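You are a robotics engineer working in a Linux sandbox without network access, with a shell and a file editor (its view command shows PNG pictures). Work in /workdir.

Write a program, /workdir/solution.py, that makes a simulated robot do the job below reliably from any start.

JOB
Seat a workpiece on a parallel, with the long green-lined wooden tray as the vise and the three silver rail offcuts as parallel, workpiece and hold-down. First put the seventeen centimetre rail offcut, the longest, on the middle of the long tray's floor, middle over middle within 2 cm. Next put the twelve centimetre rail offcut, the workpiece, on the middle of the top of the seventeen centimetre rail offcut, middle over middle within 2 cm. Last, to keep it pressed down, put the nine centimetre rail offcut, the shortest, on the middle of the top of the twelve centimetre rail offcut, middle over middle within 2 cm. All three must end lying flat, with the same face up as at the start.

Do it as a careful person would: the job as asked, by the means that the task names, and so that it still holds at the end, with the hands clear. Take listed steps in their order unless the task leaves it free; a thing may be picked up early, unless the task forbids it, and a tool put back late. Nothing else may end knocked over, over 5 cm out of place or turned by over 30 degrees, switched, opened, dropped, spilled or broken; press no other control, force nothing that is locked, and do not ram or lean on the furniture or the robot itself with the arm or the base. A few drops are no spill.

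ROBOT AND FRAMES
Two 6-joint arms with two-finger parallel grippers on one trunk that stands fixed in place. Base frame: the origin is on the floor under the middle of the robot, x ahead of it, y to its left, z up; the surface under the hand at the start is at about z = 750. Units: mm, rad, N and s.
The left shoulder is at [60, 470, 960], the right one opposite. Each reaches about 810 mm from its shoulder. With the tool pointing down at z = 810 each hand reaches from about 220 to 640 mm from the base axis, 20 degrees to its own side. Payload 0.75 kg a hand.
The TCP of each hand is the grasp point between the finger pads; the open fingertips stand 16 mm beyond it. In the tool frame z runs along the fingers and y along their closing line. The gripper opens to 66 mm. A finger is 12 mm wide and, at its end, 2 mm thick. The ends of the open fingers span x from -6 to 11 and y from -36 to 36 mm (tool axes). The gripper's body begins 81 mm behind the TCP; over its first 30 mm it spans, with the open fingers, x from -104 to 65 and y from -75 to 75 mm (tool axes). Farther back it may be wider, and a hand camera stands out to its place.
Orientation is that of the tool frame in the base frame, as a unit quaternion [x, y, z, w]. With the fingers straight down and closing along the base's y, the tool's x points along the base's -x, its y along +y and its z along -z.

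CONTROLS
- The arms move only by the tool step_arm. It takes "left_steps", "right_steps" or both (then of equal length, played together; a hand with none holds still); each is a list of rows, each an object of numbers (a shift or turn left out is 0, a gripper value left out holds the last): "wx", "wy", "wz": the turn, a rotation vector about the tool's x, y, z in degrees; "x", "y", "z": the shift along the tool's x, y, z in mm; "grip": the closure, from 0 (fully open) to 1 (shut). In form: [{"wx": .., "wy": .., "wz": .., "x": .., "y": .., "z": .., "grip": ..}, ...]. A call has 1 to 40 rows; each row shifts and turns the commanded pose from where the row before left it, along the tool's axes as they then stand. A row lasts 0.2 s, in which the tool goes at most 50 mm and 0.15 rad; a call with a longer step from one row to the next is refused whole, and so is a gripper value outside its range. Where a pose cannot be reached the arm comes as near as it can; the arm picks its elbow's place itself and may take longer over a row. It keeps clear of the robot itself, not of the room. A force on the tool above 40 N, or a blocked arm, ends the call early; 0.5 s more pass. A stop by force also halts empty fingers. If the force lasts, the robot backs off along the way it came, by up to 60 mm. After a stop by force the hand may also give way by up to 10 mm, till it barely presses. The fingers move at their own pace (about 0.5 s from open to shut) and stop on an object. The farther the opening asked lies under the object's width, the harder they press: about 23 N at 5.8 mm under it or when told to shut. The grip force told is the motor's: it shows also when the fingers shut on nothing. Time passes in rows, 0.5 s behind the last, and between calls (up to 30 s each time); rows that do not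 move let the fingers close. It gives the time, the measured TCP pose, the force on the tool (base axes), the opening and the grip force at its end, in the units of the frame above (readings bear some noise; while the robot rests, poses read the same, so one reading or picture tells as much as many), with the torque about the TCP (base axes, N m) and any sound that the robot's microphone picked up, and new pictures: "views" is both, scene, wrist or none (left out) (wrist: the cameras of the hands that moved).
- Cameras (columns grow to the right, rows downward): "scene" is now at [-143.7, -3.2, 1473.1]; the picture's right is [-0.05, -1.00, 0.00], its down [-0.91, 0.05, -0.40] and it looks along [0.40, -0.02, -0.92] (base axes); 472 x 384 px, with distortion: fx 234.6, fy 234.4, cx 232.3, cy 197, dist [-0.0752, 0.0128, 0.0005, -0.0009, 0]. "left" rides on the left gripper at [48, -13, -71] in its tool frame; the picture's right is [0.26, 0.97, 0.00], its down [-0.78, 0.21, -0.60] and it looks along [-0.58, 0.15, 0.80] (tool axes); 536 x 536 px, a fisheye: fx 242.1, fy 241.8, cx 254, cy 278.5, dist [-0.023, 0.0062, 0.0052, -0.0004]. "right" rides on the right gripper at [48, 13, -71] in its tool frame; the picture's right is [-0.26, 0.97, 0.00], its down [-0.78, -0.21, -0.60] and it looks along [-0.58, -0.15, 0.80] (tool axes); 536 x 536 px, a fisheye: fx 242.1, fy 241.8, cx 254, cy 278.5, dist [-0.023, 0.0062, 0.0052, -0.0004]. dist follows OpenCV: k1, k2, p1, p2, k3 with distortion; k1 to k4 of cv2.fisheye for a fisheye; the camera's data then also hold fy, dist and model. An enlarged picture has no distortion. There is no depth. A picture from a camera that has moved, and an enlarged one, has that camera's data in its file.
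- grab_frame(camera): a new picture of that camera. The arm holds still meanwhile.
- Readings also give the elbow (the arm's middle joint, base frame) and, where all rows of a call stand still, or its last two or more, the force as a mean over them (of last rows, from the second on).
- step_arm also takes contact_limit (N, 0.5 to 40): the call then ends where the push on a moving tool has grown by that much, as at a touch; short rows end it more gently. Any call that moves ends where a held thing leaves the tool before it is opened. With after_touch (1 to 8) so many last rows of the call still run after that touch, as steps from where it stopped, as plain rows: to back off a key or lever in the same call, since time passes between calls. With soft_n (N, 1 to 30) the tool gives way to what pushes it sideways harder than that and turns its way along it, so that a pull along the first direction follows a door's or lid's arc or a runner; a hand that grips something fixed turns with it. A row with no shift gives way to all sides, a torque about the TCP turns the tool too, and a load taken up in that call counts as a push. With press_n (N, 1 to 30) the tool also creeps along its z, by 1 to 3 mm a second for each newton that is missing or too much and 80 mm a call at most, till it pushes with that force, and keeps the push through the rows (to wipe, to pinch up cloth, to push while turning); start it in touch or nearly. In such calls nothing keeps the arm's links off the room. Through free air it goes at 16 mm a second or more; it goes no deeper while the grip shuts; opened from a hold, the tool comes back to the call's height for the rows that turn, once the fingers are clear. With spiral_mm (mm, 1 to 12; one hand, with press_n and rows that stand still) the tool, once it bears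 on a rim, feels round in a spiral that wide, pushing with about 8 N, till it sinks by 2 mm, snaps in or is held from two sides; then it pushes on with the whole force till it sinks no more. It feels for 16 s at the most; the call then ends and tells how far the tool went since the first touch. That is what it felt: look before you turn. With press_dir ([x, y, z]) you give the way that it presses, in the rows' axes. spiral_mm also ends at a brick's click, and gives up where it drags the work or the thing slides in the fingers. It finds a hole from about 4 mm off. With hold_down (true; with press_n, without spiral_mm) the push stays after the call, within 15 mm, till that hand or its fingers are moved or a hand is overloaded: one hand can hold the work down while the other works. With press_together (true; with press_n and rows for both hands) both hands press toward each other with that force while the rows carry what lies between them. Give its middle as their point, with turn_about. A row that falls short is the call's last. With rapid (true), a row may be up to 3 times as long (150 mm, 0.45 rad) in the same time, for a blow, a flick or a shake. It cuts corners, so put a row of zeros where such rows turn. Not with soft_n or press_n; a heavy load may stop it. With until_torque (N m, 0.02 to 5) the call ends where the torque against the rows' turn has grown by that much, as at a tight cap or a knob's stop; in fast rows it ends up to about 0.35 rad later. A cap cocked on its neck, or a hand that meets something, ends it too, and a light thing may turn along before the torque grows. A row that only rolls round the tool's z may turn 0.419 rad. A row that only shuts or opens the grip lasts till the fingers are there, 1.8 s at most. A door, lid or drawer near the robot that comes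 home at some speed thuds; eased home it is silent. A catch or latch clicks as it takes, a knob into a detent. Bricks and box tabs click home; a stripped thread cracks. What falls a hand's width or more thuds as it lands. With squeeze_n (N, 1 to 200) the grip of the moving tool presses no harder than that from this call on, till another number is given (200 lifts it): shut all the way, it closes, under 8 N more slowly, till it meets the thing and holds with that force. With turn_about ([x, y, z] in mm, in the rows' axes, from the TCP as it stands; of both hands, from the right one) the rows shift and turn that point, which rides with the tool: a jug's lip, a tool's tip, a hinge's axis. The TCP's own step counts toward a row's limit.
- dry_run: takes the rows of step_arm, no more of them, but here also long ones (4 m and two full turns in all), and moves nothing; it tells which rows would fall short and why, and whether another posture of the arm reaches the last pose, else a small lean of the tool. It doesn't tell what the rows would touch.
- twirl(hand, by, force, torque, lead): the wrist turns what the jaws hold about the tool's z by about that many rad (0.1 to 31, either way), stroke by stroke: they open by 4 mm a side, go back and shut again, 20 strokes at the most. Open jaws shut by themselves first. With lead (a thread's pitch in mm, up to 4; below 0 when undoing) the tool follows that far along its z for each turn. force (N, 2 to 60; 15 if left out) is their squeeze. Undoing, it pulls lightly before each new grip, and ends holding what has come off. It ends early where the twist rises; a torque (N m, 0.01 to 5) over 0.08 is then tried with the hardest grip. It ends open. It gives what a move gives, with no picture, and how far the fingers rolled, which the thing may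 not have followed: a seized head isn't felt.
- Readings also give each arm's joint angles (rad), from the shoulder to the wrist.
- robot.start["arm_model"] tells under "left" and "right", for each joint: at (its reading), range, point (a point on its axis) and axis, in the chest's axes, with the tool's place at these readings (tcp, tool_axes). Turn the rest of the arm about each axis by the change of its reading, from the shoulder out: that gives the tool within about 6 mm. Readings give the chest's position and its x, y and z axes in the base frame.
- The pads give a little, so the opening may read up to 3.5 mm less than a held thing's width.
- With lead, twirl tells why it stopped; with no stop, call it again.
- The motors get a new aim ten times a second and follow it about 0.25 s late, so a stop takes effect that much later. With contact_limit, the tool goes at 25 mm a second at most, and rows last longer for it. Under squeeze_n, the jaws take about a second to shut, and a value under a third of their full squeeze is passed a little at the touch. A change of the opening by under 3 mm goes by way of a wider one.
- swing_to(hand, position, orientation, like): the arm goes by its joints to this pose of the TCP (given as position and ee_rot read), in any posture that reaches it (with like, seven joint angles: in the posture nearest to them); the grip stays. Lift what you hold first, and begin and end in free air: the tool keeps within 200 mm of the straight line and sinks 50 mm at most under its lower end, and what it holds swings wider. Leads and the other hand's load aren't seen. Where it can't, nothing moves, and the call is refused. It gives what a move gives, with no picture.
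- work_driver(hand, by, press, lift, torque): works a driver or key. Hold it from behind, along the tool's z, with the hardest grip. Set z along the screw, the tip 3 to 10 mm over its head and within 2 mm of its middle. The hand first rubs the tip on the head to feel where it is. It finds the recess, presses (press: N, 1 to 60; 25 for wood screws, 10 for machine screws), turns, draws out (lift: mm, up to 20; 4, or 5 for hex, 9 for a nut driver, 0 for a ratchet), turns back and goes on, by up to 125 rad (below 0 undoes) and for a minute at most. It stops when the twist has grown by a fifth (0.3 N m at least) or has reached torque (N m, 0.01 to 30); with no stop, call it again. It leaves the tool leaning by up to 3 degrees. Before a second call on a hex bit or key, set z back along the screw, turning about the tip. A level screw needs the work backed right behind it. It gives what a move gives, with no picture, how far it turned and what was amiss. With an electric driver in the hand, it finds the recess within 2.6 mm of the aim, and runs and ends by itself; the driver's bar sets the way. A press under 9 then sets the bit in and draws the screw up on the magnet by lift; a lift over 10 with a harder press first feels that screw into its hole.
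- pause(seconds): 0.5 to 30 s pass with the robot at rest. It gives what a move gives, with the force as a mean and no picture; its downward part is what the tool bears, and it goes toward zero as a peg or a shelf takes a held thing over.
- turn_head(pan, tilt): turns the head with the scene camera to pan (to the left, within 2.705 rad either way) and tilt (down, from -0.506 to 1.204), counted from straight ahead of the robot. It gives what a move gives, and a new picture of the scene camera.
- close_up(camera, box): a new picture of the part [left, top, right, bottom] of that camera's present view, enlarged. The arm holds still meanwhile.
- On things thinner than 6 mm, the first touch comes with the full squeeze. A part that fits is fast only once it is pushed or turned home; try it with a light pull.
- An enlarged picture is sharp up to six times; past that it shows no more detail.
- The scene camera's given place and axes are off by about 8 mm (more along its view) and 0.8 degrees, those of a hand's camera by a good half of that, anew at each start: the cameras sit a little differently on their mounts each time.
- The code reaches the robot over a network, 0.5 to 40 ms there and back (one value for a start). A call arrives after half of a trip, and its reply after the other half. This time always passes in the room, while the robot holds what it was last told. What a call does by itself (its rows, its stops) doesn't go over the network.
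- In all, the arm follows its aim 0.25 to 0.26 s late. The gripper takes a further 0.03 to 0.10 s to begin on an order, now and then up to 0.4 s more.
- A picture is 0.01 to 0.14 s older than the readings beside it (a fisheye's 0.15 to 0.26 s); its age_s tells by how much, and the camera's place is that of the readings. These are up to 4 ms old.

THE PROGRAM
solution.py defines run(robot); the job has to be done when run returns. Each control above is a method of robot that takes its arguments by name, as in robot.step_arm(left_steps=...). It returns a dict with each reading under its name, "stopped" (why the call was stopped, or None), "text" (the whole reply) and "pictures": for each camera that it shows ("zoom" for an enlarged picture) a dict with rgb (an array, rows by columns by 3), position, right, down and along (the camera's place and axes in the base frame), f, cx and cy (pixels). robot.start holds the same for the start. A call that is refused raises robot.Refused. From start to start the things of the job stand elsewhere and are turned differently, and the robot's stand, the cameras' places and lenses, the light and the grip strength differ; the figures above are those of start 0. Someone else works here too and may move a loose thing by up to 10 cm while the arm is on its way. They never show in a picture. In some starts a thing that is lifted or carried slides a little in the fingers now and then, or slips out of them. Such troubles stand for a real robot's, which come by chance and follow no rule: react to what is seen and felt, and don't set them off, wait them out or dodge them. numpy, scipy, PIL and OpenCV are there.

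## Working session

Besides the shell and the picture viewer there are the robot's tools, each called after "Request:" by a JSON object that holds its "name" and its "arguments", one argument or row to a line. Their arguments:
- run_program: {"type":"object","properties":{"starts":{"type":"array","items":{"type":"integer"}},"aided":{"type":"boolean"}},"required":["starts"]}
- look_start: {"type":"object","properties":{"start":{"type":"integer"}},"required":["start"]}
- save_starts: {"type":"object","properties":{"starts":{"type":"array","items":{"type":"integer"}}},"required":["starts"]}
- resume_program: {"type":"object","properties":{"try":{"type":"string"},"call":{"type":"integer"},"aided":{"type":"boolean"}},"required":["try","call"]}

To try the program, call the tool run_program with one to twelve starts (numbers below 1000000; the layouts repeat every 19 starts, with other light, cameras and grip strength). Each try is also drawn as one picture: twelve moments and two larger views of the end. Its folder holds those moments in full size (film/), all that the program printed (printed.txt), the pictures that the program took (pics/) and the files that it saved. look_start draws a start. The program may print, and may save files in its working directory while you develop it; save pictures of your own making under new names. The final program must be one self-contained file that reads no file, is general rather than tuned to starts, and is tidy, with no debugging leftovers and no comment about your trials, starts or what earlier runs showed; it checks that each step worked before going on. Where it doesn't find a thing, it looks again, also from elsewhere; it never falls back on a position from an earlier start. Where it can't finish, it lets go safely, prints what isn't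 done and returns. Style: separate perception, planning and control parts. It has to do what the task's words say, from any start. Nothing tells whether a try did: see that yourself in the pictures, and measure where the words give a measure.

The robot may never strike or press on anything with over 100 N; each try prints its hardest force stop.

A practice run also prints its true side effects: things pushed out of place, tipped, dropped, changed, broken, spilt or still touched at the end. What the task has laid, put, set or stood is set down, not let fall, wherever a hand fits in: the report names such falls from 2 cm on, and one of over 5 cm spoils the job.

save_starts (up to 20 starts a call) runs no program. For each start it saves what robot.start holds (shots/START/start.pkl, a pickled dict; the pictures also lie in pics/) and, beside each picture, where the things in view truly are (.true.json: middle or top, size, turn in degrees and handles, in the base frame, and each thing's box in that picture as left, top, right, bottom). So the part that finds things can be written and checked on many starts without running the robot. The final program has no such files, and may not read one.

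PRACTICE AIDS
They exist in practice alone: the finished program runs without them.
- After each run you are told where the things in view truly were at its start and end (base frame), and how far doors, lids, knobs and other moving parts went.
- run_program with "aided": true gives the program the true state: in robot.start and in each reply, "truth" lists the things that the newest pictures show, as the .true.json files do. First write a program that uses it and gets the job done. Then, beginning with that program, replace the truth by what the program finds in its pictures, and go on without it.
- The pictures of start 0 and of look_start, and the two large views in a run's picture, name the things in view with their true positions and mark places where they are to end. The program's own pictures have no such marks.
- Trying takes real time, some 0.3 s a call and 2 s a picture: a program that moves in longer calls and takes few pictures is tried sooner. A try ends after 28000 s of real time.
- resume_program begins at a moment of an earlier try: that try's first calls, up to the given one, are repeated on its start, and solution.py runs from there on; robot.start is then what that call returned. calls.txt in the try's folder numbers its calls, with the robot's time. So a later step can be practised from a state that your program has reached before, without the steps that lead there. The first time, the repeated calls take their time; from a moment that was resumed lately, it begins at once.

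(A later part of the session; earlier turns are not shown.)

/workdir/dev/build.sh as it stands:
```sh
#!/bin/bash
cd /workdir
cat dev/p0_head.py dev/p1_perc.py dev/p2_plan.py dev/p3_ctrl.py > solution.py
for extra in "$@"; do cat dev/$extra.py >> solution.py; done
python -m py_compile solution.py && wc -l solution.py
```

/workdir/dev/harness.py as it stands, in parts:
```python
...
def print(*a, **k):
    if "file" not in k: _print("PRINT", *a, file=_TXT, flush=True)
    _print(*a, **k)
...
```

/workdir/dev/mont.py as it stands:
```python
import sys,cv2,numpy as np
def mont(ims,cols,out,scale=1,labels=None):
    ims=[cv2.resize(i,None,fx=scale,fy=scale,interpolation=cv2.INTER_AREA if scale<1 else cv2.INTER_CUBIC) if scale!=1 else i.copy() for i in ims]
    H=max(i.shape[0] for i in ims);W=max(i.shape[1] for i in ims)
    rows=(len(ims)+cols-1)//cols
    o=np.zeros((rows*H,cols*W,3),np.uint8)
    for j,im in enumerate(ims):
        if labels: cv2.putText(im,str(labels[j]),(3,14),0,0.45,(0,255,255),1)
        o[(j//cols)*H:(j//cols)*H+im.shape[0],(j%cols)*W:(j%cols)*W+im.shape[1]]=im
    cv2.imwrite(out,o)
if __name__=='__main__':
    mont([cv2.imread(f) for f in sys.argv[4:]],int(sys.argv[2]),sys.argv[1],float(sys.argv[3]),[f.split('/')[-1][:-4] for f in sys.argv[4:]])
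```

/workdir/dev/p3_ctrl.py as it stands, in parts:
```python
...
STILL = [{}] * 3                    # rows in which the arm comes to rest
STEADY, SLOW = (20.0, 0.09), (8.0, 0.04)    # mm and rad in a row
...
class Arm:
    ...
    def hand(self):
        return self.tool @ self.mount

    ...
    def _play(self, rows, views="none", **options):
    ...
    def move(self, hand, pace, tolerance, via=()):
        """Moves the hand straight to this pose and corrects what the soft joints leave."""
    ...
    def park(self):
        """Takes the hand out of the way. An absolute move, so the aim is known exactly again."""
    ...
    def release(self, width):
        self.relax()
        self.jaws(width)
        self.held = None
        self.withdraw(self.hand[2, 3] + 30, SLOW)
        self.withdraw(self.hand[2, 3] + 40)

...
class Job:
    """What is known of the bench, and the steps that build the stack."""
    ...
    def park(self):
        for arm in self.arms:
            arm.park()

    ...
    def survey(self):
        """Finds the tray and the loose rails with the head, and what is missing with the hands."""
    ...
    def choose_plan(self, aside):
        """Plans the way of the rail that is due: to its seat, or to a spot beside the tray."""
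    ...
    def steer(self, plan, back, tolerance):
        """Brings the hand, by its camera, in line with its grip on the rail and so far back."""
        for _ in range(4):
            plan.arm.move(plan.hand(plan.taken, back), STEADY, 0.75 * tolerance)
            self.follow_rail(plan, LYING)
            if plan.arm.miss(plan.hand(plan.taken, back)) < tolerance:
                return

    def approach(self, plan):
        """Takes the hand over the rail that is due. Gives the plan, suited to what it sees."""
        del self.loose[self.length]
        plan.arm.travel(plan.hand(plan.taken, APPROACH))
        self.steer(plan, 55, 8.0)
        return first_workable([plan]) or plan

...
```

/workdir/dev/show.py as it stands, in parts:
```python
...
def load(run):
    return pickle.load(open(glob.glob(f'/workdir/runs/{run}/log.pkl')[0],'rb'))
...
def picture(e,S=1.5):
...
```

View /workdir/dev/a.png

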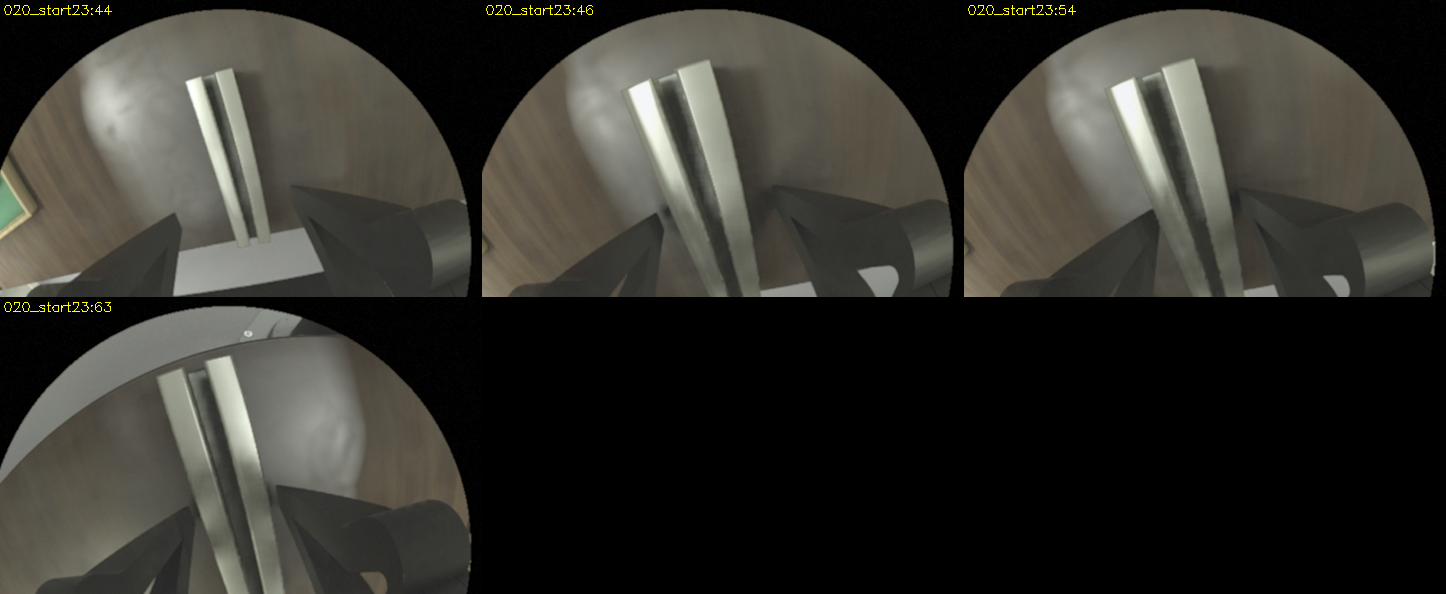

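```bash
cd /workdir; cat dev/show.py; cat dev/crop.py; grep fingers runs/020_start*/trace.txt | grep '#'; grep -h 'jaws 0' runs/020_start23/trace.txt runs/020_start25/trace.txt runs/020_start35/trace.txt | head -40
```

```text
import sys,time,pickle,glob
sys.path.insert(0,'/workdir/dev')
exec(''.join(open(f'/workdir/dev/{n}.py').read() for n in('p0_head','p1_perc','p2_plan','p3_ctrl')))
from mont import mont
np.set_printoptions(precision=1,suppress=True,linewidth=200)
def load(run):
    return pickle.load(open(glob.glob(f'/workdir/runs/{run}/log.pkl')[0],'rb'))
def view_of(e,u):
    v=View(e['picture']);v.pose=u['pose'];v.clear=np.unpackbits(u['clear'])[:v.light.size].reshape(v.light.shape).astype(np.float32);return v
def dots(im,v,edges,pose,S,col):
    for uv in v.project(carry(pose,edges.points)): cv2.circle(im,tuple(np.round((uv+.5)*S-.5).astype(int).tolist()),1,col,-1)
def picture(e,S=1.5):
    im=cv2.resize((255*(e['picture']['rgb'][...,::-1]/255)**0.7).astype(np.uint8),None,fx=S,fy=S,interpolation=cv2.INTER_CUBIC)
    for u in e['uses']:
        v=view_of(e,u);r=u['result']
        if u['kind']=='tray':
            P=u['guess'] if r is None else r
            dots(im,v,tray_edges(carry(inverse(P),v.pose[:3,3])),P,S,(0,0,255) if r is None else (0,255,255))
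        elif u['kind']=='track':
            dots(im,v,rail_edges(u['length']),u['fit'],S,(0,0,255) if r is None else (255,0,0))
        else:
            for l,P in r.items(): dots(im,v,rail_edges(l),P,S,(255,0,255))
    if e['uses']:
        c,_=cv2.findContours(cv2.resize(v.clear,None,fx=S,fy=S,interpolation=cv2.INTER_NEAREST).astype(np.uint8),cv2.RETR_LIST,cv2.CHAIN_APPROX_NONE);cv2.drawContours(im,c,-1,(0,128,0),1)
    return im
if __name__=='__main__':
    L=load(sys.argv[1]);S=float(sys.argv[2]);n=[int(a) for a in sys.argv[3:]]
    mont([picture(L[i],S) for i in n],min(len(n),max(1,int(1700/(536*S)))),'/workdir/dev/a.png',1,n)
# crop.py RUN SCALE pic#... : raw and marked crops round the tray's middle
from show import *
L=load(sys.argv[1]);S=float(sys.argv[2]);ims=[];names=[]
for i in map(int,sys.argv[3:]):
    e=L[i];u=[u for u in e['uses'] if u['kind']=='track'][0];v=view_of(e,u)
    px=v.project(carry(u['fit'],grid((-100,100),(-25,25),(0,12))))
    a,b=np.clip(px.min(0)-10,0,535),np.clip(px.max(0)+10,0,535);a=(a*S).astype(int);b=(b*S).astype(int)
    raw=cv2.resize(e['picture']['rgb'][...,::-1],None,fx=S,fy=S,interpolation=cv2.INTER_CUBIC)
    m=raw.copy();dots(m,v,rail_edges(u['length']),u['fit'],S,(0,0,255))
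    ims+=[raw[a[1]:b[1],a[0]:b[0]],m[a[1]:b[1],a[0]:b[0]]]
H=max(i.shape[0] for i in ims)
cv2.imwrite('a.png',np.hstack([np.pad(i,((0,H-i.shape[0]),(0,4),(0,0))) for i in ims]))
runs/020_start20/trace.txt:  #4 fingers [ 1.2  3.9 -7. ]
runs/020_start20/trace.txt:  #39 fingers [-2.1  1.4  1.8]
runs/020_start21/trace.txt:  #4 fingers [-6.6  1.5 -4.7]
runs/020_start21/trace.txt:  #37 fingers [ 6.1 -0.5 -5.9]
runs/020_start23/trace.txt:  #4 fingers [3.4 4.2 1.5]
runs/020_start24/trace.txt:  #4 fingers [ 4.1  3.9 -2.5]
runs/020_start24/trace.txt:  #38 fingers [ 3.7 -0.2 -3.7]
runs/020_start25/trace.txt:  #4 fingers [ 0.8 -0.5 -1.5]
runs/020_start35/trace.txt:  #4 fingers [  1.7  -1.6 -12.3]
runs/020_start35/trace.txt:  #5 fingers [ 5.3 -1.4 -5.1]
   c45 r jaws 0 -> 25.4 N7.0 at [ 241.9 -138.9  768.8]
   c53 r jaws 0 -> 0.0 N16.2 at [ 291.6 -112.   889. ]
   c82 r jaws 0 -> 25.0 N6.8 at [ 265.6 -108.4  767.2]
   c112 r jaws 0 -> 25.0 N8.9 at [ 273.9 -109.1  767.5]
   c143 r jaws 0 -> 43.8 N4.2 at [ 290.6 -382.6  768. ]
   c165 r jaws 0 -> 30.2 N5.4 at [ 290.6 -384.   767.6]
   c189 r jaws 0 -> 25.5 N7.9 at [ 289.2 -377.   768.8]
   c26 r jaws 0 -> 25.4 N5.1 at [ 282.4 -129.4  768.3]
   c34 r jaws 0 -> 0.0 N9.6 at [ 356.4 -131.6  887.8]
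   c54 r jaws 0 -> 25.2 N5.9 at [ 362.8 -136.5  775.7]
   c378 r jaws 0 -> 25.8 N5.7 at [ 368.6 -102.3  779.6]
   c400 r jaws 0 -> 25.3 N5.3 at [ 384.6 -106.1  777.3]
   c432 r jaws 0 -> 25.3 N5.9 at [ 372.2 -309.8  768.1]
   c440 r jaws 0 -> 0.1 N10.4 at [ 416.4 -148.4  890.6]
   c51 r jaws 0 -> 32.6 N4.9 at [209.  -65.8 771.7]
   c96 r jaws 0 -> 32.1 N7.7 at [207.8 -65.3 772.1]
   c148 r jaws 0 -> 32.5 N7.9 at [211.2 -67.4 770.8]
   c192 r jaws 0 -> 32.2 N8.1 at [208.3 -66.8 771.5]
   c358 l jaws 0 -> 26.6 N6.2 at [212.9 -52.3 787.4]
   c366 l jaws 0 -> 0.0 N14.2 at [275.2 -28.4 891.2]
   c395 r jaws 0 -> 26.7 N8.0 at [229.3 -43.8 770.8]
   c436 r jaws 0 -> 25.3 N7.7 at [ 282.  -378.8  768.7]
   c444 r jaws 0 -> 0.1 N13.9 at [ 340.2 -154.7  889.1]
   c463 r jaws 0 -> 25.2 N7.1 at [ 344.8 -199.4  781.5]
   c500 l jaws 0 -> 25.3 N7.7 at [390.9 184.9 775.2]
   c508 l jaws 0 -> 0.0 N15.4 at [337.1  97.  888.2]
   c535 l jaws 0 -> 25.1 N7.3 at [331.3  87.8 790.6]
```

```bash
cd /workdir; sed -n '/c14[0-6]/p' runs/020_start23/calls.txt | head; grep -n '' runs/020_start23/calls.txt | sed -n '138,148p' | cut -c1-330
```

```text
138:138 231.6 s dry_run
139:139 233.1 s step_arm
140:140 233.8 s step_arm
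141:141 236.8 s step_arm
142:142 237.5 s step_arm
143:143 244.7 s step_arm
144:144 246.0 s step_arm
145:145 247.1 s step_arm
146:146 249.1 s step_arm
147:147 250.8 s step_arm
148:148 252.9 s step_arm
```

```bash
cd /workdir; awk '/DROP 170/{f=1} f' runs/020_start25/trace.txt | cut -c1-165 | head -90
```

```text
DROP 170 d 36 at [-16.3  29.2  49.1] h-17.5 p-0.1 true [364.0, -140.0, 768.0] -1.0
PRINT Setback: test drop.
   c37 t62 r at [ 356.  -131.8  925.9] err [-0.4 -0.3  0.9] dq [ 1 -5  5 -1 -4  1] fr [-26  20  -7   4] w0.0 el1.55 F9 feel
   c39 r jaws 40.0 -> 39.7 N0.1 at [ 301.5 -399.4 1025.5]
   c40 t68 r at [406.7 -87.9 930.9] err [-0.4  1.6  0.9] dq [ 3 -2  0 -2 -4  8] fr [-25  20  -7   4] w39.7 el1.15 F21 
  #13 tray [ 381.5 -116.7  755. ] h92.7 p0.0 tilt [-2.2  0.4] rise -0.4 si1.00/0.97 en0.83/0.91 true [386.0, -120.0, 758.0] 6.0
  #13 trackS 170 None d None si0.50/1.0 sl0.55/1.0 fr0.00/1.0 ba0.50/1.0 true [364.0, -140.0, 768.0] -1.0
  #13 find [170] 170 [ 358.7 -136.9  769.1] h86.4 p1.8 true [364.0, -140.0, 768.0] -1.0
   c42 t73 r at [ 385.2 -108.9  929.4] err [ 1.1 -0.3 -0.6] dq [-3  3 -2  2  0 -4] fr [-26  21  -6   4] w39.7 el1.34 F22 
  #14 find [170] 170 [ 359.4 -137.6  768.1] h86.4 p-0.1 true [364.0, -140.0, 768.0] -1.0
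   dry every row is in reach
PLAN 170 right pitch 0 lean 0 [ 359.4 -137.6  768.1] h86.4 p0.0 -> [ 381.5 -116.7  767.5] h92.7 p0.0
   c45 t79 r at [ 359.1 -134.2  887.5] err [-0.5  0.4  0.8] dq [ 0 -2  1  3  0 -1] fr [-25  20  -6   4] w39.7 el1.61 F19 
   c46 t80 r at [ 360.  -134.   832.5] err [0.4 0.6 0.8] dq [ 0  1 -4  1  4  2] fr [-25  20  -5   5] w39.7 el1.66 F6 
  #15 find [170] 170 [ 361.9 -139.4  767.2] h85.9 p-0.7 true [364.0, -140.0, 768.0] -1.0
   dry every row is in reach
   c49 t84 r at [ 363.7 -136.6  803.9] err [ 1.5 -0.3  0.2] dq [-2  1 -3 -2  0 -5] fr [-26  20  -4   5] w39.7 el1.68 F7 
   c50 t85 r at [ 363.5 -136.9  803.5] err [ 1.3 -0.5 -0.2] dq [-3  2 -2  1  1 -8] fr [-26  20  -4   5] w39.7 el1.68 F5 
  #16 find [170] 170 [ 362.4 -139.2  767.3] h85.9 p-0.5 true [364.0, -140.0, 768.0] -1.0
   c52 t89 r at [ 363.6 -136.2  776.7] err [ 0.9 -0.   0.9] dq [-2 -1 -1  1  1 -3] fr [-25  20  -4   5] w39.7 el1.69 F7 
  #17 find [170] 
  #17 trackH 170 [ 363.1 -139.2  766.7] h85.9 p-0.3 d [ 0.1 -0.7 -0.5] si1.00/0.9 sl1.00/1.0 fr1.00/1.0 ba0.00/0.0 true [364.0, -140.0, 768.0] -1.0
   c54 r jaws 0 -> 25.2 N5.9 at [ 362.8 -136.5  775.7]
   c55 t95 r at [ 361.7 -137.5  793.2] err [-1.1 -1.  -2.5] dq [ 1  4  2 -2  0  2] fr [-25  20  -4   5] w25.2 el1.68 F11 feel
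   STOPPED step_arm stopped in row 5 (right hand): the held thing left the tool; the comma [299.2, 399.6, 1025.9] [362.4, -135.3, 812.0]
PRINT Setback: the right arm was stopped (stopped in row 5 (right hand): the held thing left the tool; the commanded pose is now the measured one).
   c58 t101 r at [ 362.6 -135.4  932.1] err [-0.3  0.9  7.1] dq [  1 -18   3   3  -4   0] fr [-25  20  -4   5] w0.0 el1.55 F9 feel
   c60 r jaws 40.0 -> 40.0 N0.0 at [ 301.3 -399.5 1025. ]
   c61 t106 r at [ 412.  -162.   959.5] err [-1.4 -0.4 -0.5] dq [1 1 1 1 6 1] fr [-26  20  -4   5] w40.0 el1.37 F16 
  #18 tray [ 384.3 -112.9  755. ] h92.6 p0.0 tilt [-1.2  0.8] rise -2.5 si0.56/0.81 en1.00/0.83 true [386.0, -120.0, 758.0] 6.0
  #18 trackS 170 None d None si0.00/1.0 sl0.00/1.0 fr0.00/1.0 ba0.00/1.0 true [347.0, -142.0, 768.0] -168.0 TILT90
  #18 find [170] 170 [ 344.8 -133.6  768.7] h90.4 p-0.8 true [347.0, -142.0, 768.0] -168.0 TILT90
   c63 t110 r at [ 374.  -178.4  959.2] err [ 0.9 -0.7 -0.8] dq [-2  0  3 -2 -5  5] fr [-26  20  -5   5] w40.0 el1.57 F19 
  #19 find [170] 170 [ 344.3 -135.6  770.7] h90.1 p-2.3 true [347.0, -142.0, 768.0] -168.0 TILT90
   dry every row is in reach
PLAN 170 right pitch 0 lean 0 [ 344.3 -135.6  770.7] h-89.9 p0.0 -> [ 384.3 -112.9  767.5] h-87.4 p0.0
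   c66 t119 r at [ 343.4 -137.2  889.3] err [-0.8  1.4  0.1] dq [ 3  0  0  0 -3  0] fr [-26  20  -5   5] w40.0 el1.66 F5 
   c67 t121 r at [ 343.7 -137.5  836.2] err [-0.6  1.1  2. ] dq [ 3 -4 -1 -2  3  2] fr [-24  20  -5   5] w40.0 el1.72 F6 
  #20 find [170] 170 [ 344.2 -139.9  764.6] h89.7 p0.5 true [347.0, -142.0, 768.0] -168.0 TILT90
   dry every row is in reach
   c70 t125 r at [ 343.7 -143.3  802.9] err [-0.6 -0.4  1.8] dq [-1 -7  5  3 -1  0] fr [-22  21  -6   5] w40.0 el1.76 F6 
  #21 find [170] 170 [ 344.6 -140.   764.9] h89.7 p-0.6 true [347.0, -142.0, 768.0] -168.0 TILT90
   c72 t129 r at [ 346.  -141.5  781.1] err [1.4 1.5 7.7] dq [ -1 -17  -1   2   8  -7] fr [-18  22  -6   5] w40.7 el1.77 F19 
   c73 t130 r at [ 346.2 -141.3  781.2] err [1.6 1.7 7.8] dq [ -1 -18  -1   2   6  -6] fr [-13  23  -6   5] w40.7 el1.77 F25 
   c74 t132 r at [ 346.5 -141.1  781.2] err [2.  1.9 7.8] dq [  0 -17  -2  -1   7  -4] fr [-9 23 -6  5] w41.1 el1.76 F27 
  #22 find [170] 170 [ 345.4 -139.5  764.7] h89.7 p-0.4 true [347.0, -141.0, 768.0] -171.0 TILT90
PRINT Setback: the fingers are not around the rail's middle.
   c76 t136 r at [ 345.9 -143.6  919.9] err [ 0.9 -1.4 -5.1] dq [-6  9  4  5 -6 -2] fr [-9 23 -6  5] w39.9 el1.63 F9 feel
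   c77 r jaws 40.0 -> 39.9 N0.2 at [ 301.9 -399.  1023.1]
  #24 find [170, 120, 90] 90 [367.4 140.5 776.8] h0.6 p-0.0 true [378.0, 134.0, 763.0] -90.0; 170 [ 343.  -132.4  774.9] h93.4 p0.0 true [348.0, -141.0, 768.0] -168.
  #25 find [120] 120 [ 364.6 -296.5  772.6] h0.3 p-0.0 true [370.0, -307.0, 763.0] -90.0
  #26 find [] 
   c82 t146 r at [ 376.8 -176.6  954. ] err [ 1.9 -0.2 -6. ] dq [-3 15 -2  0 -3  2] fr [-20  22  -5   4] w39.9 el1.55 F15 
  #27 find [170] 170 [ 345.4 -134.4  770.2] h90.1 p-2.1 true [348.0, -141.0, 768.0] -168.0 TILT90
   dry every row is in reach
PLAN 170 right pitch 0 lean 0 [ 345.4 -134.4  770.2] h-89.9 p0.0 -> [ 384.3 -112.9  767.5] h-87.4 p0.0
   c85 t155 r at [ 346.3 -136.7  885.7] err [ 1.   0.7 -3. ] dq [ 0  9 -3 -2 -4 -4] fr [-24  22  -4   5] w39.9 el1.65 F6 
   c86 t156 r at [ 344.8 -137.2  833.1] err [-0.5  0.2 -0.6] dq [ 1  1  0  1  0 -4] fr [-25  22  -4   5] w39.9 el1.72 F6 
  #28 find [170] 170 [ 345.1 -139.1  764.8] h89.7 p0.4 true [348.0, -141.0, 768.0] -168.0 TILT90
   dry every row is in reach
   c89 t161 r at [ 344.7 -140.6  800.8] err [-0.4  1.4 -0.5] dq [ 3  4 -5  0  2 11] fr [-26  22  -3   5] w39.9 el1.75 F6 
  #29 find [170] 170 [ 345.2 -139.   764.5] h89.7 p-0.6 true [348.0, -141.0, 768.0] -168.0 TILT90
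   c91 t164 r at [ 346.2 -141.1  780.8] err [1.1 0.9 7.8] dq [  0 -16  -4   0  15  -7] fr [-21  22  -2   5] w41.2 el1.76 F23 
   c92 t166 r at [ 346.7 -140.7  780.8] err [1.6 1.3 7.8] dq [ -1 -17  -3   0  11 -10] fr [-17  23  -2   5] w41.6 el1.76 F25 
   c93 t167 r at [ 347.2 -140.9  781. ] err [2.1 1.1 8. ] dq [ -2 -18   0  -1   6  -8] fr [-12  23  -2   5] w41.6 el1.76 F27 
  #30 find [170] 
  #30 trackH 170 [ 347.  -138.8  764.3] h-90.4 p0.1 d [-0.2  1.8 -0.2] si0.96/1.0 sl1.00/1.0 fr1.00/1.0 ba0.50/0.2 true [349.0, -139.0, 768.0] -171.0 TILT90
PRINT Setback: the fingers are not around the rail's middle.
   c95 t172 r at [ 346.  -141.   918.5] err [-0.1  1.4 -6.5] dq [  2  12   5   0 -15  14] fr [-12  23  -2   5] w40.2 el1.63 F9 feel
   c96 r jaws 40.0 -> 40.2 N0.2 at [ 301.5 -399.2 1022.9]
  #32 find [170, 120, 90] 90 [367.4 140.5 776.8] h0.6 p-0.0 true [378.0, 134.0, 763.0] -90.0; 170 [ 344.8 -131.2  774.1] h93.4 p0.0 true [349.0, -139.0, 768.0] -168.
  #33 find [120] 120 [ 364.6 -296.5  772.6] h0.3 p-0.0 true [370.0, -307.0, 763.0] -90.0
  #34 find [] 
   c101 t181 r at [ 369.8 -100.7  980.8] err [ 0.6  1.5 -9.2] dq [  2  16   5  -2 -11   9] fr [-24  22  -4   6] w40.2 el1.21 F21 
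  #35 find [170] 170 [ 341.6 -133.2  767. ] h90.6 p3.8 true [349.0, -139.0, 768.0] -168.0 TILT90
   dry every row is in reach
PLAN 170 right pitch -10 lean 0 [ 341.6 -133.2  767. ] h90.6 p0.0 -> [ 384.3 -112.9  767.5] h-87.4 p0.0
   c104 t187 r at [ 341.  -108.8  882.1] err [-0.4  1.3 -1.1] dq [ 2  3 -2  0 -2  1] fr [-26  22  -4   6] w40.2 el1.42 F6 
   c105 t189 r at [ 342.7 -120.9  828.3] err [ 1.2 -1.2 -0.7] dq [-5 -1  3  2 -5 -3] fr [-26  22  -5   6] w40.2 el1.53 F7 
  #36 find [170] 170 [ 344.9 -135.8  763.8] h89.7 p-0.5 true [349.0, -139.0, 768.0] -168.0 TILT90
   dry every row is in reach
   c108 t193 r at [ 344.3 -126.4  798.8] err [-0.6  0.5 -0.5] dq [ 2  0  2 -1 -3  6] fr [-26  22  -5   6] w40.2 el1.56 F6 
  #37 find [170] 170 [ 346.1 -137.3  763.5] h89.8 p0.6 true [349.0, -139.0, 768.0] -168.0 TILT90
   c110 t196 r at [ 346.4 -128.5  797.8] err [ 0.3 -0.1 -1.1] dq [-1  2  0  1 -3 -7] fr [-26  22  -5   6] w40.2 el1.56 F4 
  #38 find [170] 170 [ 346.  -136.8  764.1] h89.7 p0.0 true [349.0, -139.0, 768.0] -168.0 TILT90
   c112 t200 r at [ 346.7 -130.5  779.7] err [0.7 2.2 7.7] dq [  3 -13  -7  -3  14  -2] fr [-22  22  -4   6] w40.9 el1.58 F21 
   c113 t201 r at [ 346.9 -130.4  779.7] err [0.9 2.4 7.7] dq [  3 -14  -6  -3  12  -1] fr [-18  23  -3   6] w40.9 el1.58 F23 
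   c114 t203 r at [ 347.3 -130.3  779.8] err [1.3 2.5 7.8] dq [  0 -14  -7   3  12  -6] fr [-15  23  -2   6] w40.8 el1.58 F25 
  #39 find [170] 170 [ 347.6 -136.9  763.4] h89.8 p0.9 true [350.0, -139.0, 768.0] -172.0 TILT90
PRINT Setback: the fingers are not around the rail's middle.
```

```bash
cd /workdir; awk '/DROP 90/{f=1} f' runs/020_start21/trace.txt | grep -v '^   [cd]' | cut -c1-175 | head -80; echo; grep -v '^   [cd]' runs/020_start23/trace.txt | head -24 | cut -c1-175
```

```text
DROP 90 d 82 at [-94.1  -0.9  83.7] h-0.4 p-0.2 true [495.0, -173.0, 773.0] 179.0 TILT14
PRINT Setback: test drop.
  #55 tray [497.5 -16.2 755. ] h88.7 p0.0 tilt [1.6 1. ] rise -5.4 si1.00/1.00 en0.81/1.00 true [491.0, -25.0, 758.0] -2.0
  #55 trackS 90 None d None si0.17/1.0 sl1.00/1.0 fr0.75/1.0 ba0.12/1.0 true [495.0, -173.0, 773.0] 179.0 TILT14
  #55 trackS 120 [497.4 -22.7 792.6] h88.5 p-0.0 d [-4.8  0.6  0.1] si0.98/1.0 sl1.00/1.0 fr0.88/1.0 ba1.00/1.0 true [493.0, -31.0, 793.0] 178.0
  #56 find [90] 90 [ 502.  -167.2  769.9] h87.5 p2.5 true [495.0, -173.0, 773.0] 179.0 TILT14
PLAN 90 right pitch 25 lean 0 [ 502.  -167.2  769.9] h87.5 p0.0 -> [497.4 -22.7 817.5] h88.5 p0.0
  #57 find [90] 90 [ 490.8 -166.9  771.7] h90.0 p13.4 true [495.0, -173.0, 773.0] 179.0 TILT14
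  #58 find [90] 90 [ 487.8 -168.4  770.4] h89.6 p13.8 true [495.0, -173.0, 773.0] 179.0 TILT14
  #59 find [90] 90 [ 487.4 -167.9  770.3] h89.7 p13.4 true [495.0, -173.0, 773.0] 179.0 TILT14
  #60 find [90] 90 [ 488.  -166.6  770.1] h89.8 p13.5 true [495.0, -173.0, 773.0] 179.0 TILT14
  #61 trackH 90 [ 487.5 -192.8  803.2] h90.0 p0.7 d [-0.  -0.3  0.4] si1.00/0.3 sl1.00/0.9 fr0.86/0.9 ba1.00/1.0 true [492.0, -200.0, 806.0] 179.0 TILT1
     held [ 3.3 -0.3  7.6] h-0.0 p-24.4
   STOPPED step_arm stopped in row 10 (right hand): the held thing left the tool; the comm [299.3, 400.0, 1026.5] [496.7, -113.5, 846.1]
PRINT Setback: the right arm was stopped (stopped in row 10 (right hand): the held thing left the tool; the commanded pose is now the measured one).
  #62 tray [498.3 -15.9 755. ] h88.6 p0.0 tilt [1.7 0.9] rise -5.5 si1.00/0.99 en0.92/1.00 true [491.0, -25.0, 758.0] -2.0
  #62 trackS 90 None d None si0.17/1.0 sl1.00/1.0 fr0.75/1.0 ba0.12/1.0 true [503.0, -176.0, 773.0] 138.0 TILT14
  #62 trackS 120 [498.1 -22.9 792.7] h88.4 p0.0 d [-5.2  0.6  0.2] si0.97/1.0 sl1.00/1.0 fr0.88/1.0 ba1.00/1.0 true [493.0, -31.0, 793.0] 178.0
  #63 find [90] 
  #64 find [90] 90 [ 511.7 -168.8  772. ] h46.7 p13.6 true [503.0, -176.0, 773.0] 138.0 TILT14
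  #66 tray [477.6 -19.3 763.5] h87.8 p0.1 si0.70/1.00 en0.97/1.00 true [491.0, -25.0, 758.0] -2.0
PLAN 90 right pitch 0 lean 0 [ 511.7 -168.8  772. ] h46.7 p13.6 -> [391.9 -73.4 762.5] h88.6 p0.0
  #69 find [90] 90 [ 507.1 -168.1  768.7] h47.5 p12.3 true [503.0, -176.0, 773.0] 138.0 TILT14
  #70 find [90] 
  #70 trackL 90 [ 507.1 -168.1  768.7] h47.5 p12.3 d [0. 0. 0.] si0.93/1.0 sl0.98/1.0 fr0.75/1.0 ba1.00/1.0 true [503.0, -176.0, 773.0] 138.0 TILT14
  #71 find [90] 
  #71 trackH 90 [ 506.6 -167.6  768.8] h47.4 p11.6 d [0.  0.7 0. ] si0.93/1.0 sl1.00/1.0 fr0.38/1.0 ba1.00/1.0 true [503.0, -176.0, 773.0] 138.0 TILT14
  #72 trackH 90 [ 492.6 -184.5  804.8] h47.9 p1.3 d [ 0.1 -1.   1.1] si1.00/0.5 sl0.98/1.0 fr1.00/0.9 ba1.00/1.0 true [488.0, -193.0, 809.0] 136.0 TILT2
     held [ 5.  -1.   7.9] h-0.3 p1.2
  #73 trackH 90 [390.6 -73.  802.1] h88.6 p0.5 d [ 0.1  0.2 -1.1] si0.95/0.5 sl1.00/1.0 fr0.88/1.0 ba1.00/1.0 true [392.0, -84.0, 807.0] 177.0 TILT2
     held [ 4.8 -0.8  9. ] h0.0 p1.8
  #73 tray None si0.08/0.44 en1.00/0.50 true [491.0, -25.0, 758.0] -2.0
  #73 tray None si0.08/0.44 en1.00/0.50 true [491.0, -25.0, 758.0] -2.0
  #73 tray [485.7 -12.3 755. ] h89.6 p0.0 tilt [1.1 2.6] rise -3.4 si0.79/0.56 en1.00/0.62 true [491.0, -25.0, 758.0] -2.0
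  #74 find [90] 90 [384.3 -74.4 765. ] h88.2 p-2.7 true [383.0, -82.0, 763.0] 178.0
PLAN 90 right pitch 20 lean 0 [384.3 -74.4 765. ] h88.2 p0.0 -> [485.6 -19.2 817.5] h89.4 p0.0
  #75 find [90] 90 [378.4 -74.4 763.4] h89.5 p-0.2 true [383.0, -82.0, 763.0] 178.0
  #76 find [90] 90 [378.5 -73.7 763.2] h89.6 p0.0 true [383.0, -82.0, 763.0] 178.0
  #77 find [90] 90 [378.7 -73.1 762.8] h89.7 p0.2 true [383.0, -82.0, 763.0] 178.0
  #78 trackH 90 [378.6 -72.  803.1] h89.8 p-0.2 d [ 0.1 -0.7 -0.4] si0.82/0.4 sl1.00/0.9 fr1.00/0.9 ba1.00/1.0 true [382.0, -81.0, 803.0] 178.0 TILT1
     held [ 6.1 -0.7  8.3] h-0.1 p-19.7
  #79 trackH 90 [484.4 -93.3 838.8] h89.5 p-0.1 d [0. 0. 0.] si0.88/0.4 sl1.00/0.9 fr1.00/0.9 ba0.75/1.0 true [488.0, -102.0, 840.0] 179.0
     held [ 6.1 -0.7  8.3] h-0.1 p-19.7
  #79 tray [485.  -18.2 755. ] h89.2 p0.0 tilt [1.9 3.1] rise -3.6 si1.00/0.40 en1.00/0.50 true [491.0, -25.0, 758.0] -2.0
  #80 trackH 90 [483.6 -24.3 827.1] h88.9 p-0.3 d [0. 0. 0.] si1.00/0.4 sl0.97/0.9 fr1.00/0.9 ba0.88/1.0 true [487.0, -34.0, 828.0] 178.0 TILT1
     held [ 6.1 -0.7  8.3] h-0.1 p-19.7
  #80 tray [486.4 -18.3 755. ] h89.0 p0.0 tilt [1.9 3.1] rise -3.3 si1.00/0.58 en0.00/0.00 true [491.0, -25.0, 758.0] -2.0
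  #81 trackH 90 [487.3 -24.8 829.4] h88.6 p-0.1 d [0.1 0.1 0.3] si1.00/0.4 sl0.97/0.9 fr1.00/0.9 ba0.88/1.0 true [490.0, -34.0, 830.0] 178.0 TILT1
     held [ 5.9 -0.7  8. ] h0.0 p-19.7
  #81 tray [486.3 -18.3 755. ] h89.0 p0.0 tilt [1.9 3.1] rise -3.8 si1.00/0.58 en0.00/0.00 true [491.0, -25.0, 758.0] -2.0
  #81 stub 120 missing True d [ 3.9 -2.2  0. ] si0.04/0.1 sl0.92/0.1 fr0.00/0.0 ba1.00/1.0 len 12
PRINT Setback: the rail below has left its seat.
  #82 tray [491.1 -15.  755. ] h88.5 p0.0 tilt [1.5 2.5] rise -5.6 si1.00/1.00 en1.00/1.00 true [491.0, -25.0, 758.0] -2.0
  #82 trackS 90 [483.9 -36.6 817.4] h88.6 p0.0 d [-14.9   6.5  -0.1] si0.57/1.0 sl1.00/1.0 fr0.12/1.0 ba1.00/1.0 true [383.0, -82.0, 763.0] 178.0
  #82 trackS 120 [492.7 -22.  792.6] h88.3 p-0.0 d [-5.3 -1.3  0.1] si1.00/1.0 sl1.00/1.0 fr1.00/1.0 ba1.00/1.0 true [493.0, -31.0, 793.0] 178.0
  #83 find [90] 90 [384.8 -72.5 763.3] h88.1 p-3.0 true [383.0, -82.0, 763.0] 178.0
PLAN 90 right pitch 20 lean 0 [384.8 -72.5 763.3] h88.1 p0.0 -> [492.7 -22.  817.5] h88.3 p0.0
  #84 find [90] 90 [379.  -73.6 761.3] h89.4 p0.2 true [383.0, -82.0, 763.0] 178.0
  #85 find [90] 90 [378.9 -73.  760.9] h89.6 p0.4 true [383.0, -82.0, 763.0] 178.0
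  #86 find [90] 90 [378.8 -72.7 760.6] h89.7 p0.6 true [383.0, -82.0, 763.0] 178.0
  #87 trackH 90 [377.6 -74.2 801.7] h88.9 p-1.6 d [ 0.2 -0.7 -1.5] si1.00/0.4 sl0.98/1.0 fr0.00/1.0 ba1.00/1.0 true [381.0, -83.0, 806.0] 178.0
     held [ 6.6 -0.7 10.1] h1.1 p-21.4
   STOPPED step_arm stopped in row 7 (right hand): the held thing left the tool; the comma [299.2, 400.1, 1026.9] [412.0, -104.2, 836.9]
PRINT Setback: the right arm was stopped (stopped in row 7 (right hand): the held thing left the tool; the commanded pose is now the measured one).
  #88 tray [488.9 -13.  755. ] h88.8 p0.0 tilt [1.6 3. ] rise -4.9 si1.00/1.00 en1.00/1.00 true [491.0, -25.0, 758.0] -2.0
  #88 trackS 90 None d None si0.00/1.0 sl0.50/1.0 fr0.25/1.0 ba0.12/1.0 true [386.0, -85.0, 763.0] -170.0
  #88 trackS 120 [491.3 -20.3 792.4] h88.7 p-0.0 d [-5.6 -2.  -0.1] si1.00/1.0 sl0.52/1.0 fr1.00/1.0 ba1.00/1.0 true [493.0, -31.0, 793.0] 178.0
  #89 find [90] 90 [386.6 -74.3 761.2] h99.9 p-1.1 true [386.0, -85.0, 763.0] -170.0
PLAN 90 right pitch 20 lean 0 [386.6 -74.3 762.5] h99.9 p0.0 -> [491.3 -20.3 817.5] h88.7 p0.0
  #90 find [90] 90 [380.3 -77.1 761.5] h101.0 p0.4 true [386.0, -85.0, 763.0] -170.0
  #91 find [90] 90 [380.  -76.3 760.9] h101.1 p0.6 true [386.0, -85.0, 763.0] -170.0
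  #92 find [90] 90 [380.7 -76.4 760.8] h101.2 p0.7 true [386.0, -85.0, 763.0] -170.0
  #93 trackH 90 [381.1 -77.9 801.4] h101.4 p2.4 d [-0.5 -1.  -0.3] si1.00/0.4 sl1.00/0.9 fr1.00/0.9 ba0.75/1.0 true [385.0, -85.0, 804.0] -170.0
     held [ 6.6 -1.   7.9] h-0.4 p-17.5
  #94 trackH 90 [488.4 -94.  839.4] h87.8 p-2.1 d [-0.3  0.9  1.1] si0.94/0.4 sl0.92/0.9 fr1.00/0.9 ba0.25/1.0 true [492.0, -102.0, 841.0] 177.0 TILT2
     held [ 6.5 -0.1  6.7] h0.4 p-19.4
  #94 tray [485.1 -17.6 755. ] h89.2 p0.0 tilt [1.9 3.2] rise -3.9 si1.00/0.37 en1.00/0.50 true [491.0, -25.0, 758.0] -2.0
  #95 trackH 90 [487.3 -25.  826.5] h90.1 p1.1 d [-0.4 -0.7 -0.9] si1.00/0.4 sl0.97/1.0 fr1.00/0.9 ba0.50/1.0 true [491.0, -32.0, 828.0] 179.0 TILT1
     held [ 7.2 -0.7  7.5] h-0.4 p-18.1
  #95 tray [486.1 -17.7 755. ] h88.9 p0.0 tilt [1.9 3.2] rise -3.4 si1.00/0.56 en0.00/0.00 true [491.0, -25.0, 758.0] -2.0

  #1 tray [373.8 -40.8 767.8] h90.8 p0.1 si1.00/1.00 en1.00/1.00 true [380.0, -50.0, 758.0] 0.0
  #1 find [170, 120, 90] 90 [257.6 191.  778.4] h0.7 p-0.1 true [267.0, 185.0, 763.0] -90.0; 170 [229.5 -50.9 776.7] h90.7 p0.0 true [235.0, -58.0, 763.0] 0.0
  #2 find [120] 120 [ 289.1 -365.4  774.9] h0.8 p-0.1 true [290.0, -374.0, 763.0] -90.0
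  #3 find [] 
  #4 fingers [3.4 4.2 1.5]
  #4 tray [371.6 -44.2 755. ] h89.5 p0.0 tilt [-1.9  0.8] rise 2.0 si1.00/1.00 en1.00/0.81 true [380.0, -50.0, 758.0] 0.0
  #5 find [170] 
  #6 find [170] 
  #7 find [170] 170 [222.3 -52.9 762.6] h89.5 p-0.8 true [235.0, -58.0, 763.0] 0.0
PLAN 170 right pitch -0 lean 5 [222.3 -52.9 762.6] h89.5 p0.0 -> [371.6 -44.2 767.5] h89.5 p0.0
  #8 find [170] 
  #8 trackL 170 None d None si0.68/1.0 sl0.12/1.0 fr0.00/1.0 ba0.00/0.0 true [250.0, -143.0, 763.0] 0.0
PRINT Setback: the rail is not seen under the hand.
  #10 find [170, 120, 90] 90 [257.5 191.  778.4] h0.7 p-0.1 true [267.0, 185.0, 763.0] -90.0; 170 [ 245.5 -134.8  777. ] h90.8 p0.0 true [250.0, -143.0, 763.0] 0.0
  #11 find [120] 120 [ 289.1 -365.5  774.7] h0.7 p-0.1 true [290.0, -374.0, 763.0] -90.0
  #12 find [] 
  #13 find [170] 170 [ 239.6 -136.8  762.1] h89.4 p-2.8 true [250.0, -143.0, 763.0] 0.0
PLAN 170 right pitch 0 lean 0 [ 239.6 -136.8  762.5] h89.4 p0.0 -> [371.6 -44.2 767.5] h89.5 p0.0
  #14 find [170] 170 [ 241.9 -140.8  762.2] h89.0 p-0.1 true [250.0, -143.0, 763.0] 0.0
  #15 find [170] 170 [ 242.3 -141.1  762. ] h89.0 p0.3 true [250.0, -143.0, 763.0] 0.0
  #16 find [170] 
  #16 trackH 170 [ 242.7 -141.1  762.5] h88.9 p0.0 d [ 0.1 -0.4  0.5] si0.99/0.9 sl1.00/1.0 fr1.00/1.0 ba0.00/0.0 true [250.0, -143.0, 763.0] 0.0
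  #17 trackH 170 [ 242.5 -139.2  803.5] h88.6 p0.7 d [ 0.   0.6 -0.5] si0.98/0.6 sl0.99/1.0 fr1.00/1.0 ba0.00/0.0 true [250.0, -141.0, 804.0] 0.0
     held [2.2 0.6 6.8] h0.2 p1.0
```

```bash
cd /workdir; python - <<'E'
import sys; sys.path.insert(0,'dev')
from show import *
L=load('020_start21'); ims=[]
for i in (81,95):
    e=L[i]; S=5
    raw=cv2.resize(e['picture']['rgb'][...,::-1],None,fx=S,fy=S,interpolation=cv2.INTER_CUBIC); m=picture(e,S)
    for im in (raw,m): ims.append(im[30*S:170*S,170*S:290*S])
cv2.imwrite('dev/a.png',np.vstack([np.hstack(ims[:2]),np.hstack(ims[2:])]))
E
grep -h stub runs/0{18,19,20}*/trace.txt | cut -c1-120 | awk '{print $3,$5,$(NF-5),$(NF-4),$NF}' | sort | uniq -c | sort -k4 | head -30
```

```text
      1 120 True si0.04/0.1 sl0.92/0.1 12
      1 120 False si0.38/0.1 sl1.00/0.1 12
      1 120 False si0.48/0.1 sl1.00/0.1 16
      1 120 False si0.50/0.1 sl1.00/0.1 10
      1 120 False si0.55/0.1 sl0.91/0.1 11
      1 120 False si0.77/0.1 sl1.00/0.1 13
      1 170 False si0.89/0.1 sl0.95/0.1 23
      1 170 False si0.93/0.1 sl1.00/0.1 23
      1 170 False si0.96/0.1 sl0.98/0.1 23
      1 120 False si0.96/0.1 sl1.00/0.1 13
      1 120 False si0.97/0.1 sl1.00/0.1 16
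      1 120 False si1.00/0.0 sl1.00/0.0 4
      1 170 False si1.00/0.0 sl1.00/0.0 8
      3 170 False si1.00/0.1 sl1.00/0.1 10
      2 120 False si1.00/0.1 sl1.00/0.1 11
      3 170 False si1.00/0.1 sl1.00/0.1 11
      1 170 False si1.00/0.1 sl1.00/0.1 12
      1 120 False si1.00/0.1 sl1.00/0.1 13
      1 120 False si1.00/0.1 sl1.00/0.1 14
      2 170 False si1.00/0.1 sl1.00/0.1 22
      2 170 False si1.00/0.1 sl1.00/0.1 9
      1 120 False si1.00/0.2 sl1.00/0.1 28
```

View /workdir/dev/a.png

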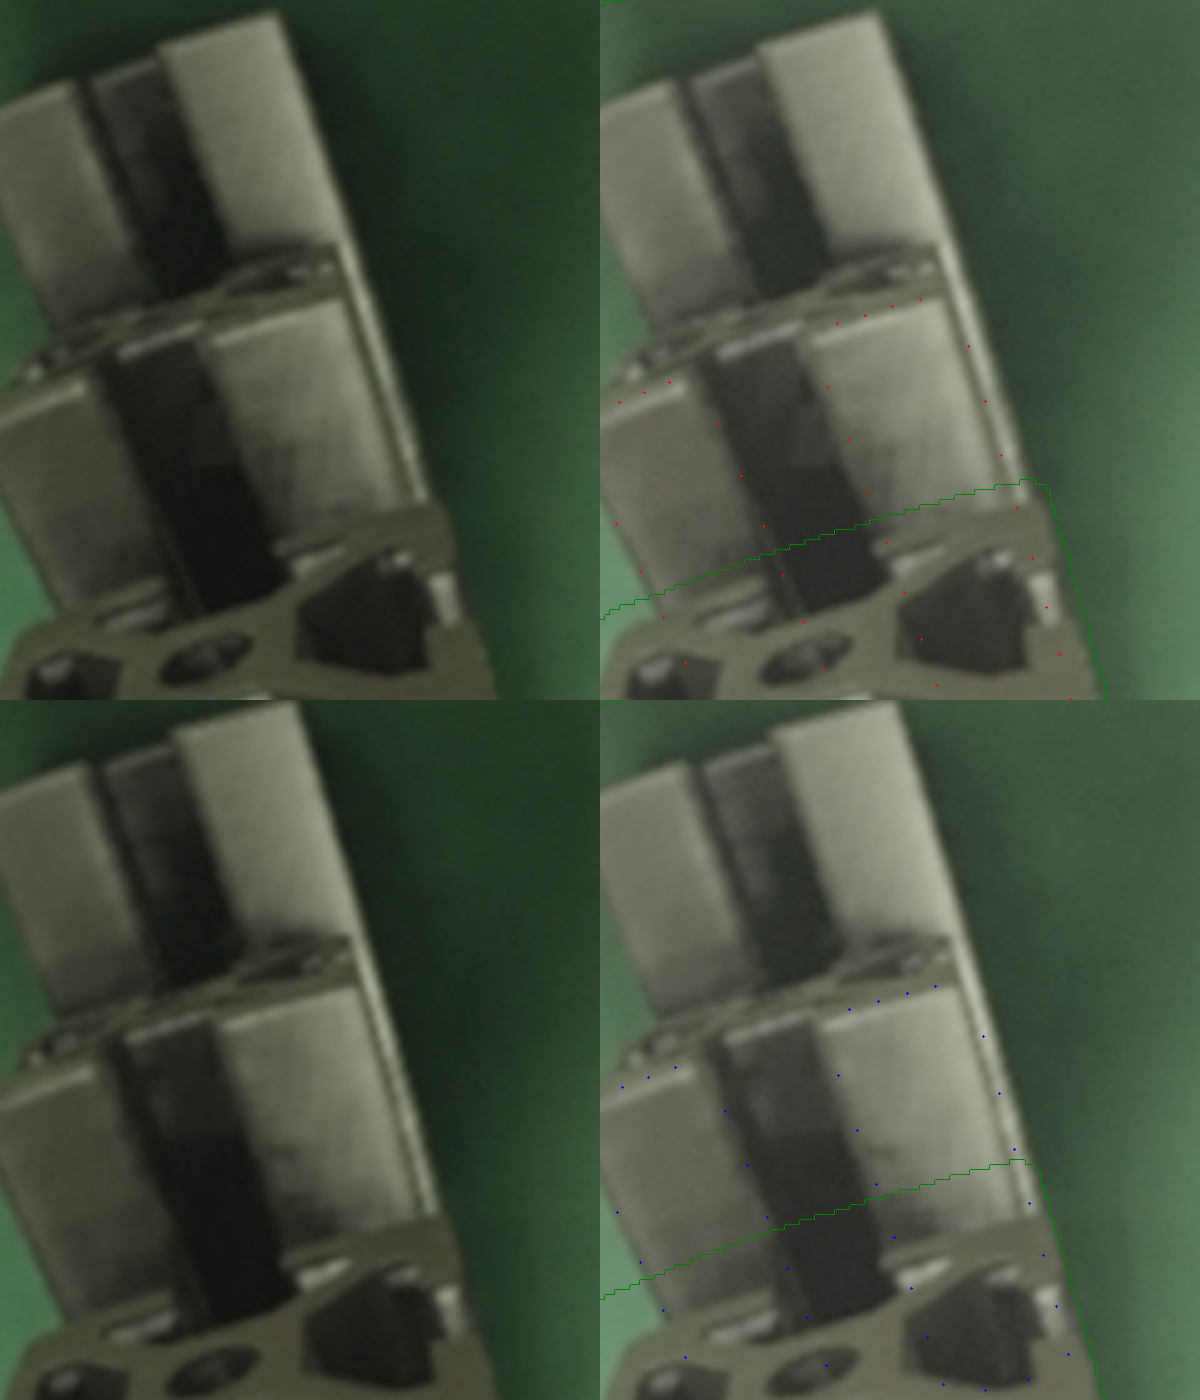

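```bash
cd /workdir; mkdir -p dev/old/v6; cp dev/p[0-3]_*.py dev/old/v6/; cat > dev/probe2.py <<'E'


# ---- dev probe: can the squeeze be changed on a rail that is already gripped?
def run(robot):
    job = Job(robot); job.survey(); plan = job.approach(job.choose_plan(False)); arm = plan.arm
    job.steer(plan, 28, 2.0); arm.move(plan.hand(plan.taken), SLOW, 2.0)
    def go(tag, rows, **k):
        r = arm._play(rows, **k); s = arm.side
        print(tag, "t", r["t"], "w", r[s + "_width"], "N", r[s + "_finger_force"], r[s + "_position"])
    go("shut200", [{"grip": 1}, {}], squeeze_n=200)
    go("still", STILL)
    go("ease7", [{}], squeeze_n=7)
    go("still", STILL)
    go("firm200", [{}], squeeze_n=200)
    go("still", STILL)
    go("ease7+grip", [{"grip": 1}, {}], squeeze_n=7)
    go("still", STILL)
    go("firm20", [{}], squeeze_n=20)
    go("still", STILL)
    go("firm200+grip", [{"grip": 1}, {}], squeeze_n=200)
    go("still", STILL)
    arm.release(40); job.park()
E
dev/build.sh probe2; grep -h stub runs/0{16,17,18,19,20}*/trace.txt | cut -c1-120 | awk '{print $3,$5,$(NF-5),$(NF-4),$(NF-3),$(NF-2),$NF}' | sort | uniq -c | sort -k4 | head -50
```

```text
1469 solution.py
      1 120 True si0.04/0.1 sl0.92/0.1 fr0.00/0.0 ba1.00/1.0 12
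      1 120 False si0.38/0.1 sl1.00/0.1 fr0.00/0.0 ba1.00/1.0 12
      1 120 False si0.48/0.1 sl1.00/0.1 fr0.00/0.0 ba1.00/1.0 16
      1 120 False si0.50/0.1 sl1.00/0.1 fr0.00/0.0 ba1.00/1.0 10
      1 120 False si0.55/0.1 sl0.91/0.1 fr0.00/0.0 ba1.00/1.0 11
      1 120 False si0.77/0.1 sl1.00/0.1 fr0.00/0.0 ba1.00/1.0 13
      1 170 False si0.82/0.1 sl0.75/0.1 fr0.00/0.0 ba0.00/0.0 23
      1 170 False si0.89/0.1 sl0.95/0.1 fr0.00/0.0 ba0.00/0.5 23
      1 170 False si0.93/0.1 sl1.00/0.1 fr0.00/0.0 ba0.00/0.0 23
      1 170 False si0.96/0.1 sl0.98/0.1 fr0.00/0.0 ba0.00/0.0 23
      1 120 False si0.96/0.1 sl1.00/0.1 fr0.00/0.0 ba1.00/1.0 13
      1 120 False si0.97/0.1 sl1.00/0.1 fr0.00/0.0 ba1.00/1.0 16
      1 170 False si1.00/0.0 sl1.00/0.0 fr0.00/0.0 ba1.00/1.0 3
      1 120 False si1.00/0.0 sl1.00/0.0 fr0.00/0.0 ba1.00/1.0 4
      1 170 False si1.00/0.0 sl1.00/0.0 fr0.00/0.0 ba1.00/1.0 8
      1 170 False si1.00/0.1 sl1.00/0.1 fr0.00/0.0 ba0.00/0.0 21
      1 170 False si1.00/0.1 sl1.00/0.1 fr0.00/0.0 ba0.00/0.0 22
      1 170 False si1.00/0.1 sl1.00/0.1 fr0.00/0.0 ba0.00/0.0 9
      3 170 False si1.00/0.1 sl1.00/0.1 fr0.00/0.0 ba1.00/1.0 10
      3 170 False si1.00/0.1 sl1.00/0.1 fr0.00/0.0 ba1.00/1.0 11
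      4 120 False si1.00/0.1 sl1.00/0.1 fr0.00/0.0 ba1.00/1.0 11
      1 120 False si1.00/0.1 sl1.00/0.1 fr0.00/0.0 ba1.00/1.0 12
      2 170 False si1.00/0.1 sl1.00/0.1 fr0.00/0.0 ba1.00/1.0 12
      1 120 False si1.00/0.1 sl1.00/0.1 fr0.00/0.0 ba1.00/1.0 13
      1 120 False si1.00/0.1 sl1.00/0.1 fr0.00/0.0 ba1.00/1.0 14
      2 170 False si1.00/0.1 sl1.00/0.1 fr0.00/0.0 ba1.00/1.0 22
      1 170 False si1.00/0.1 sl1.00/0.1 fr0.00/0.0 ba1.00/1.0 23
      1 120 False si1.00/0.1 sl1.00/0.1 fr0.00/0.0 ba1.00/1.0 6
      1 170 False si1.00/0.1 sl1.00/0.1 fr0.00/0.0 ba1.00/1.0 9
      1 120 False si1.00/0.2 sl1.00/0.1 fr0.00/0.0 ba1.00/1.0 28grep: runs/016*/trace.txt: No such file or directory
```

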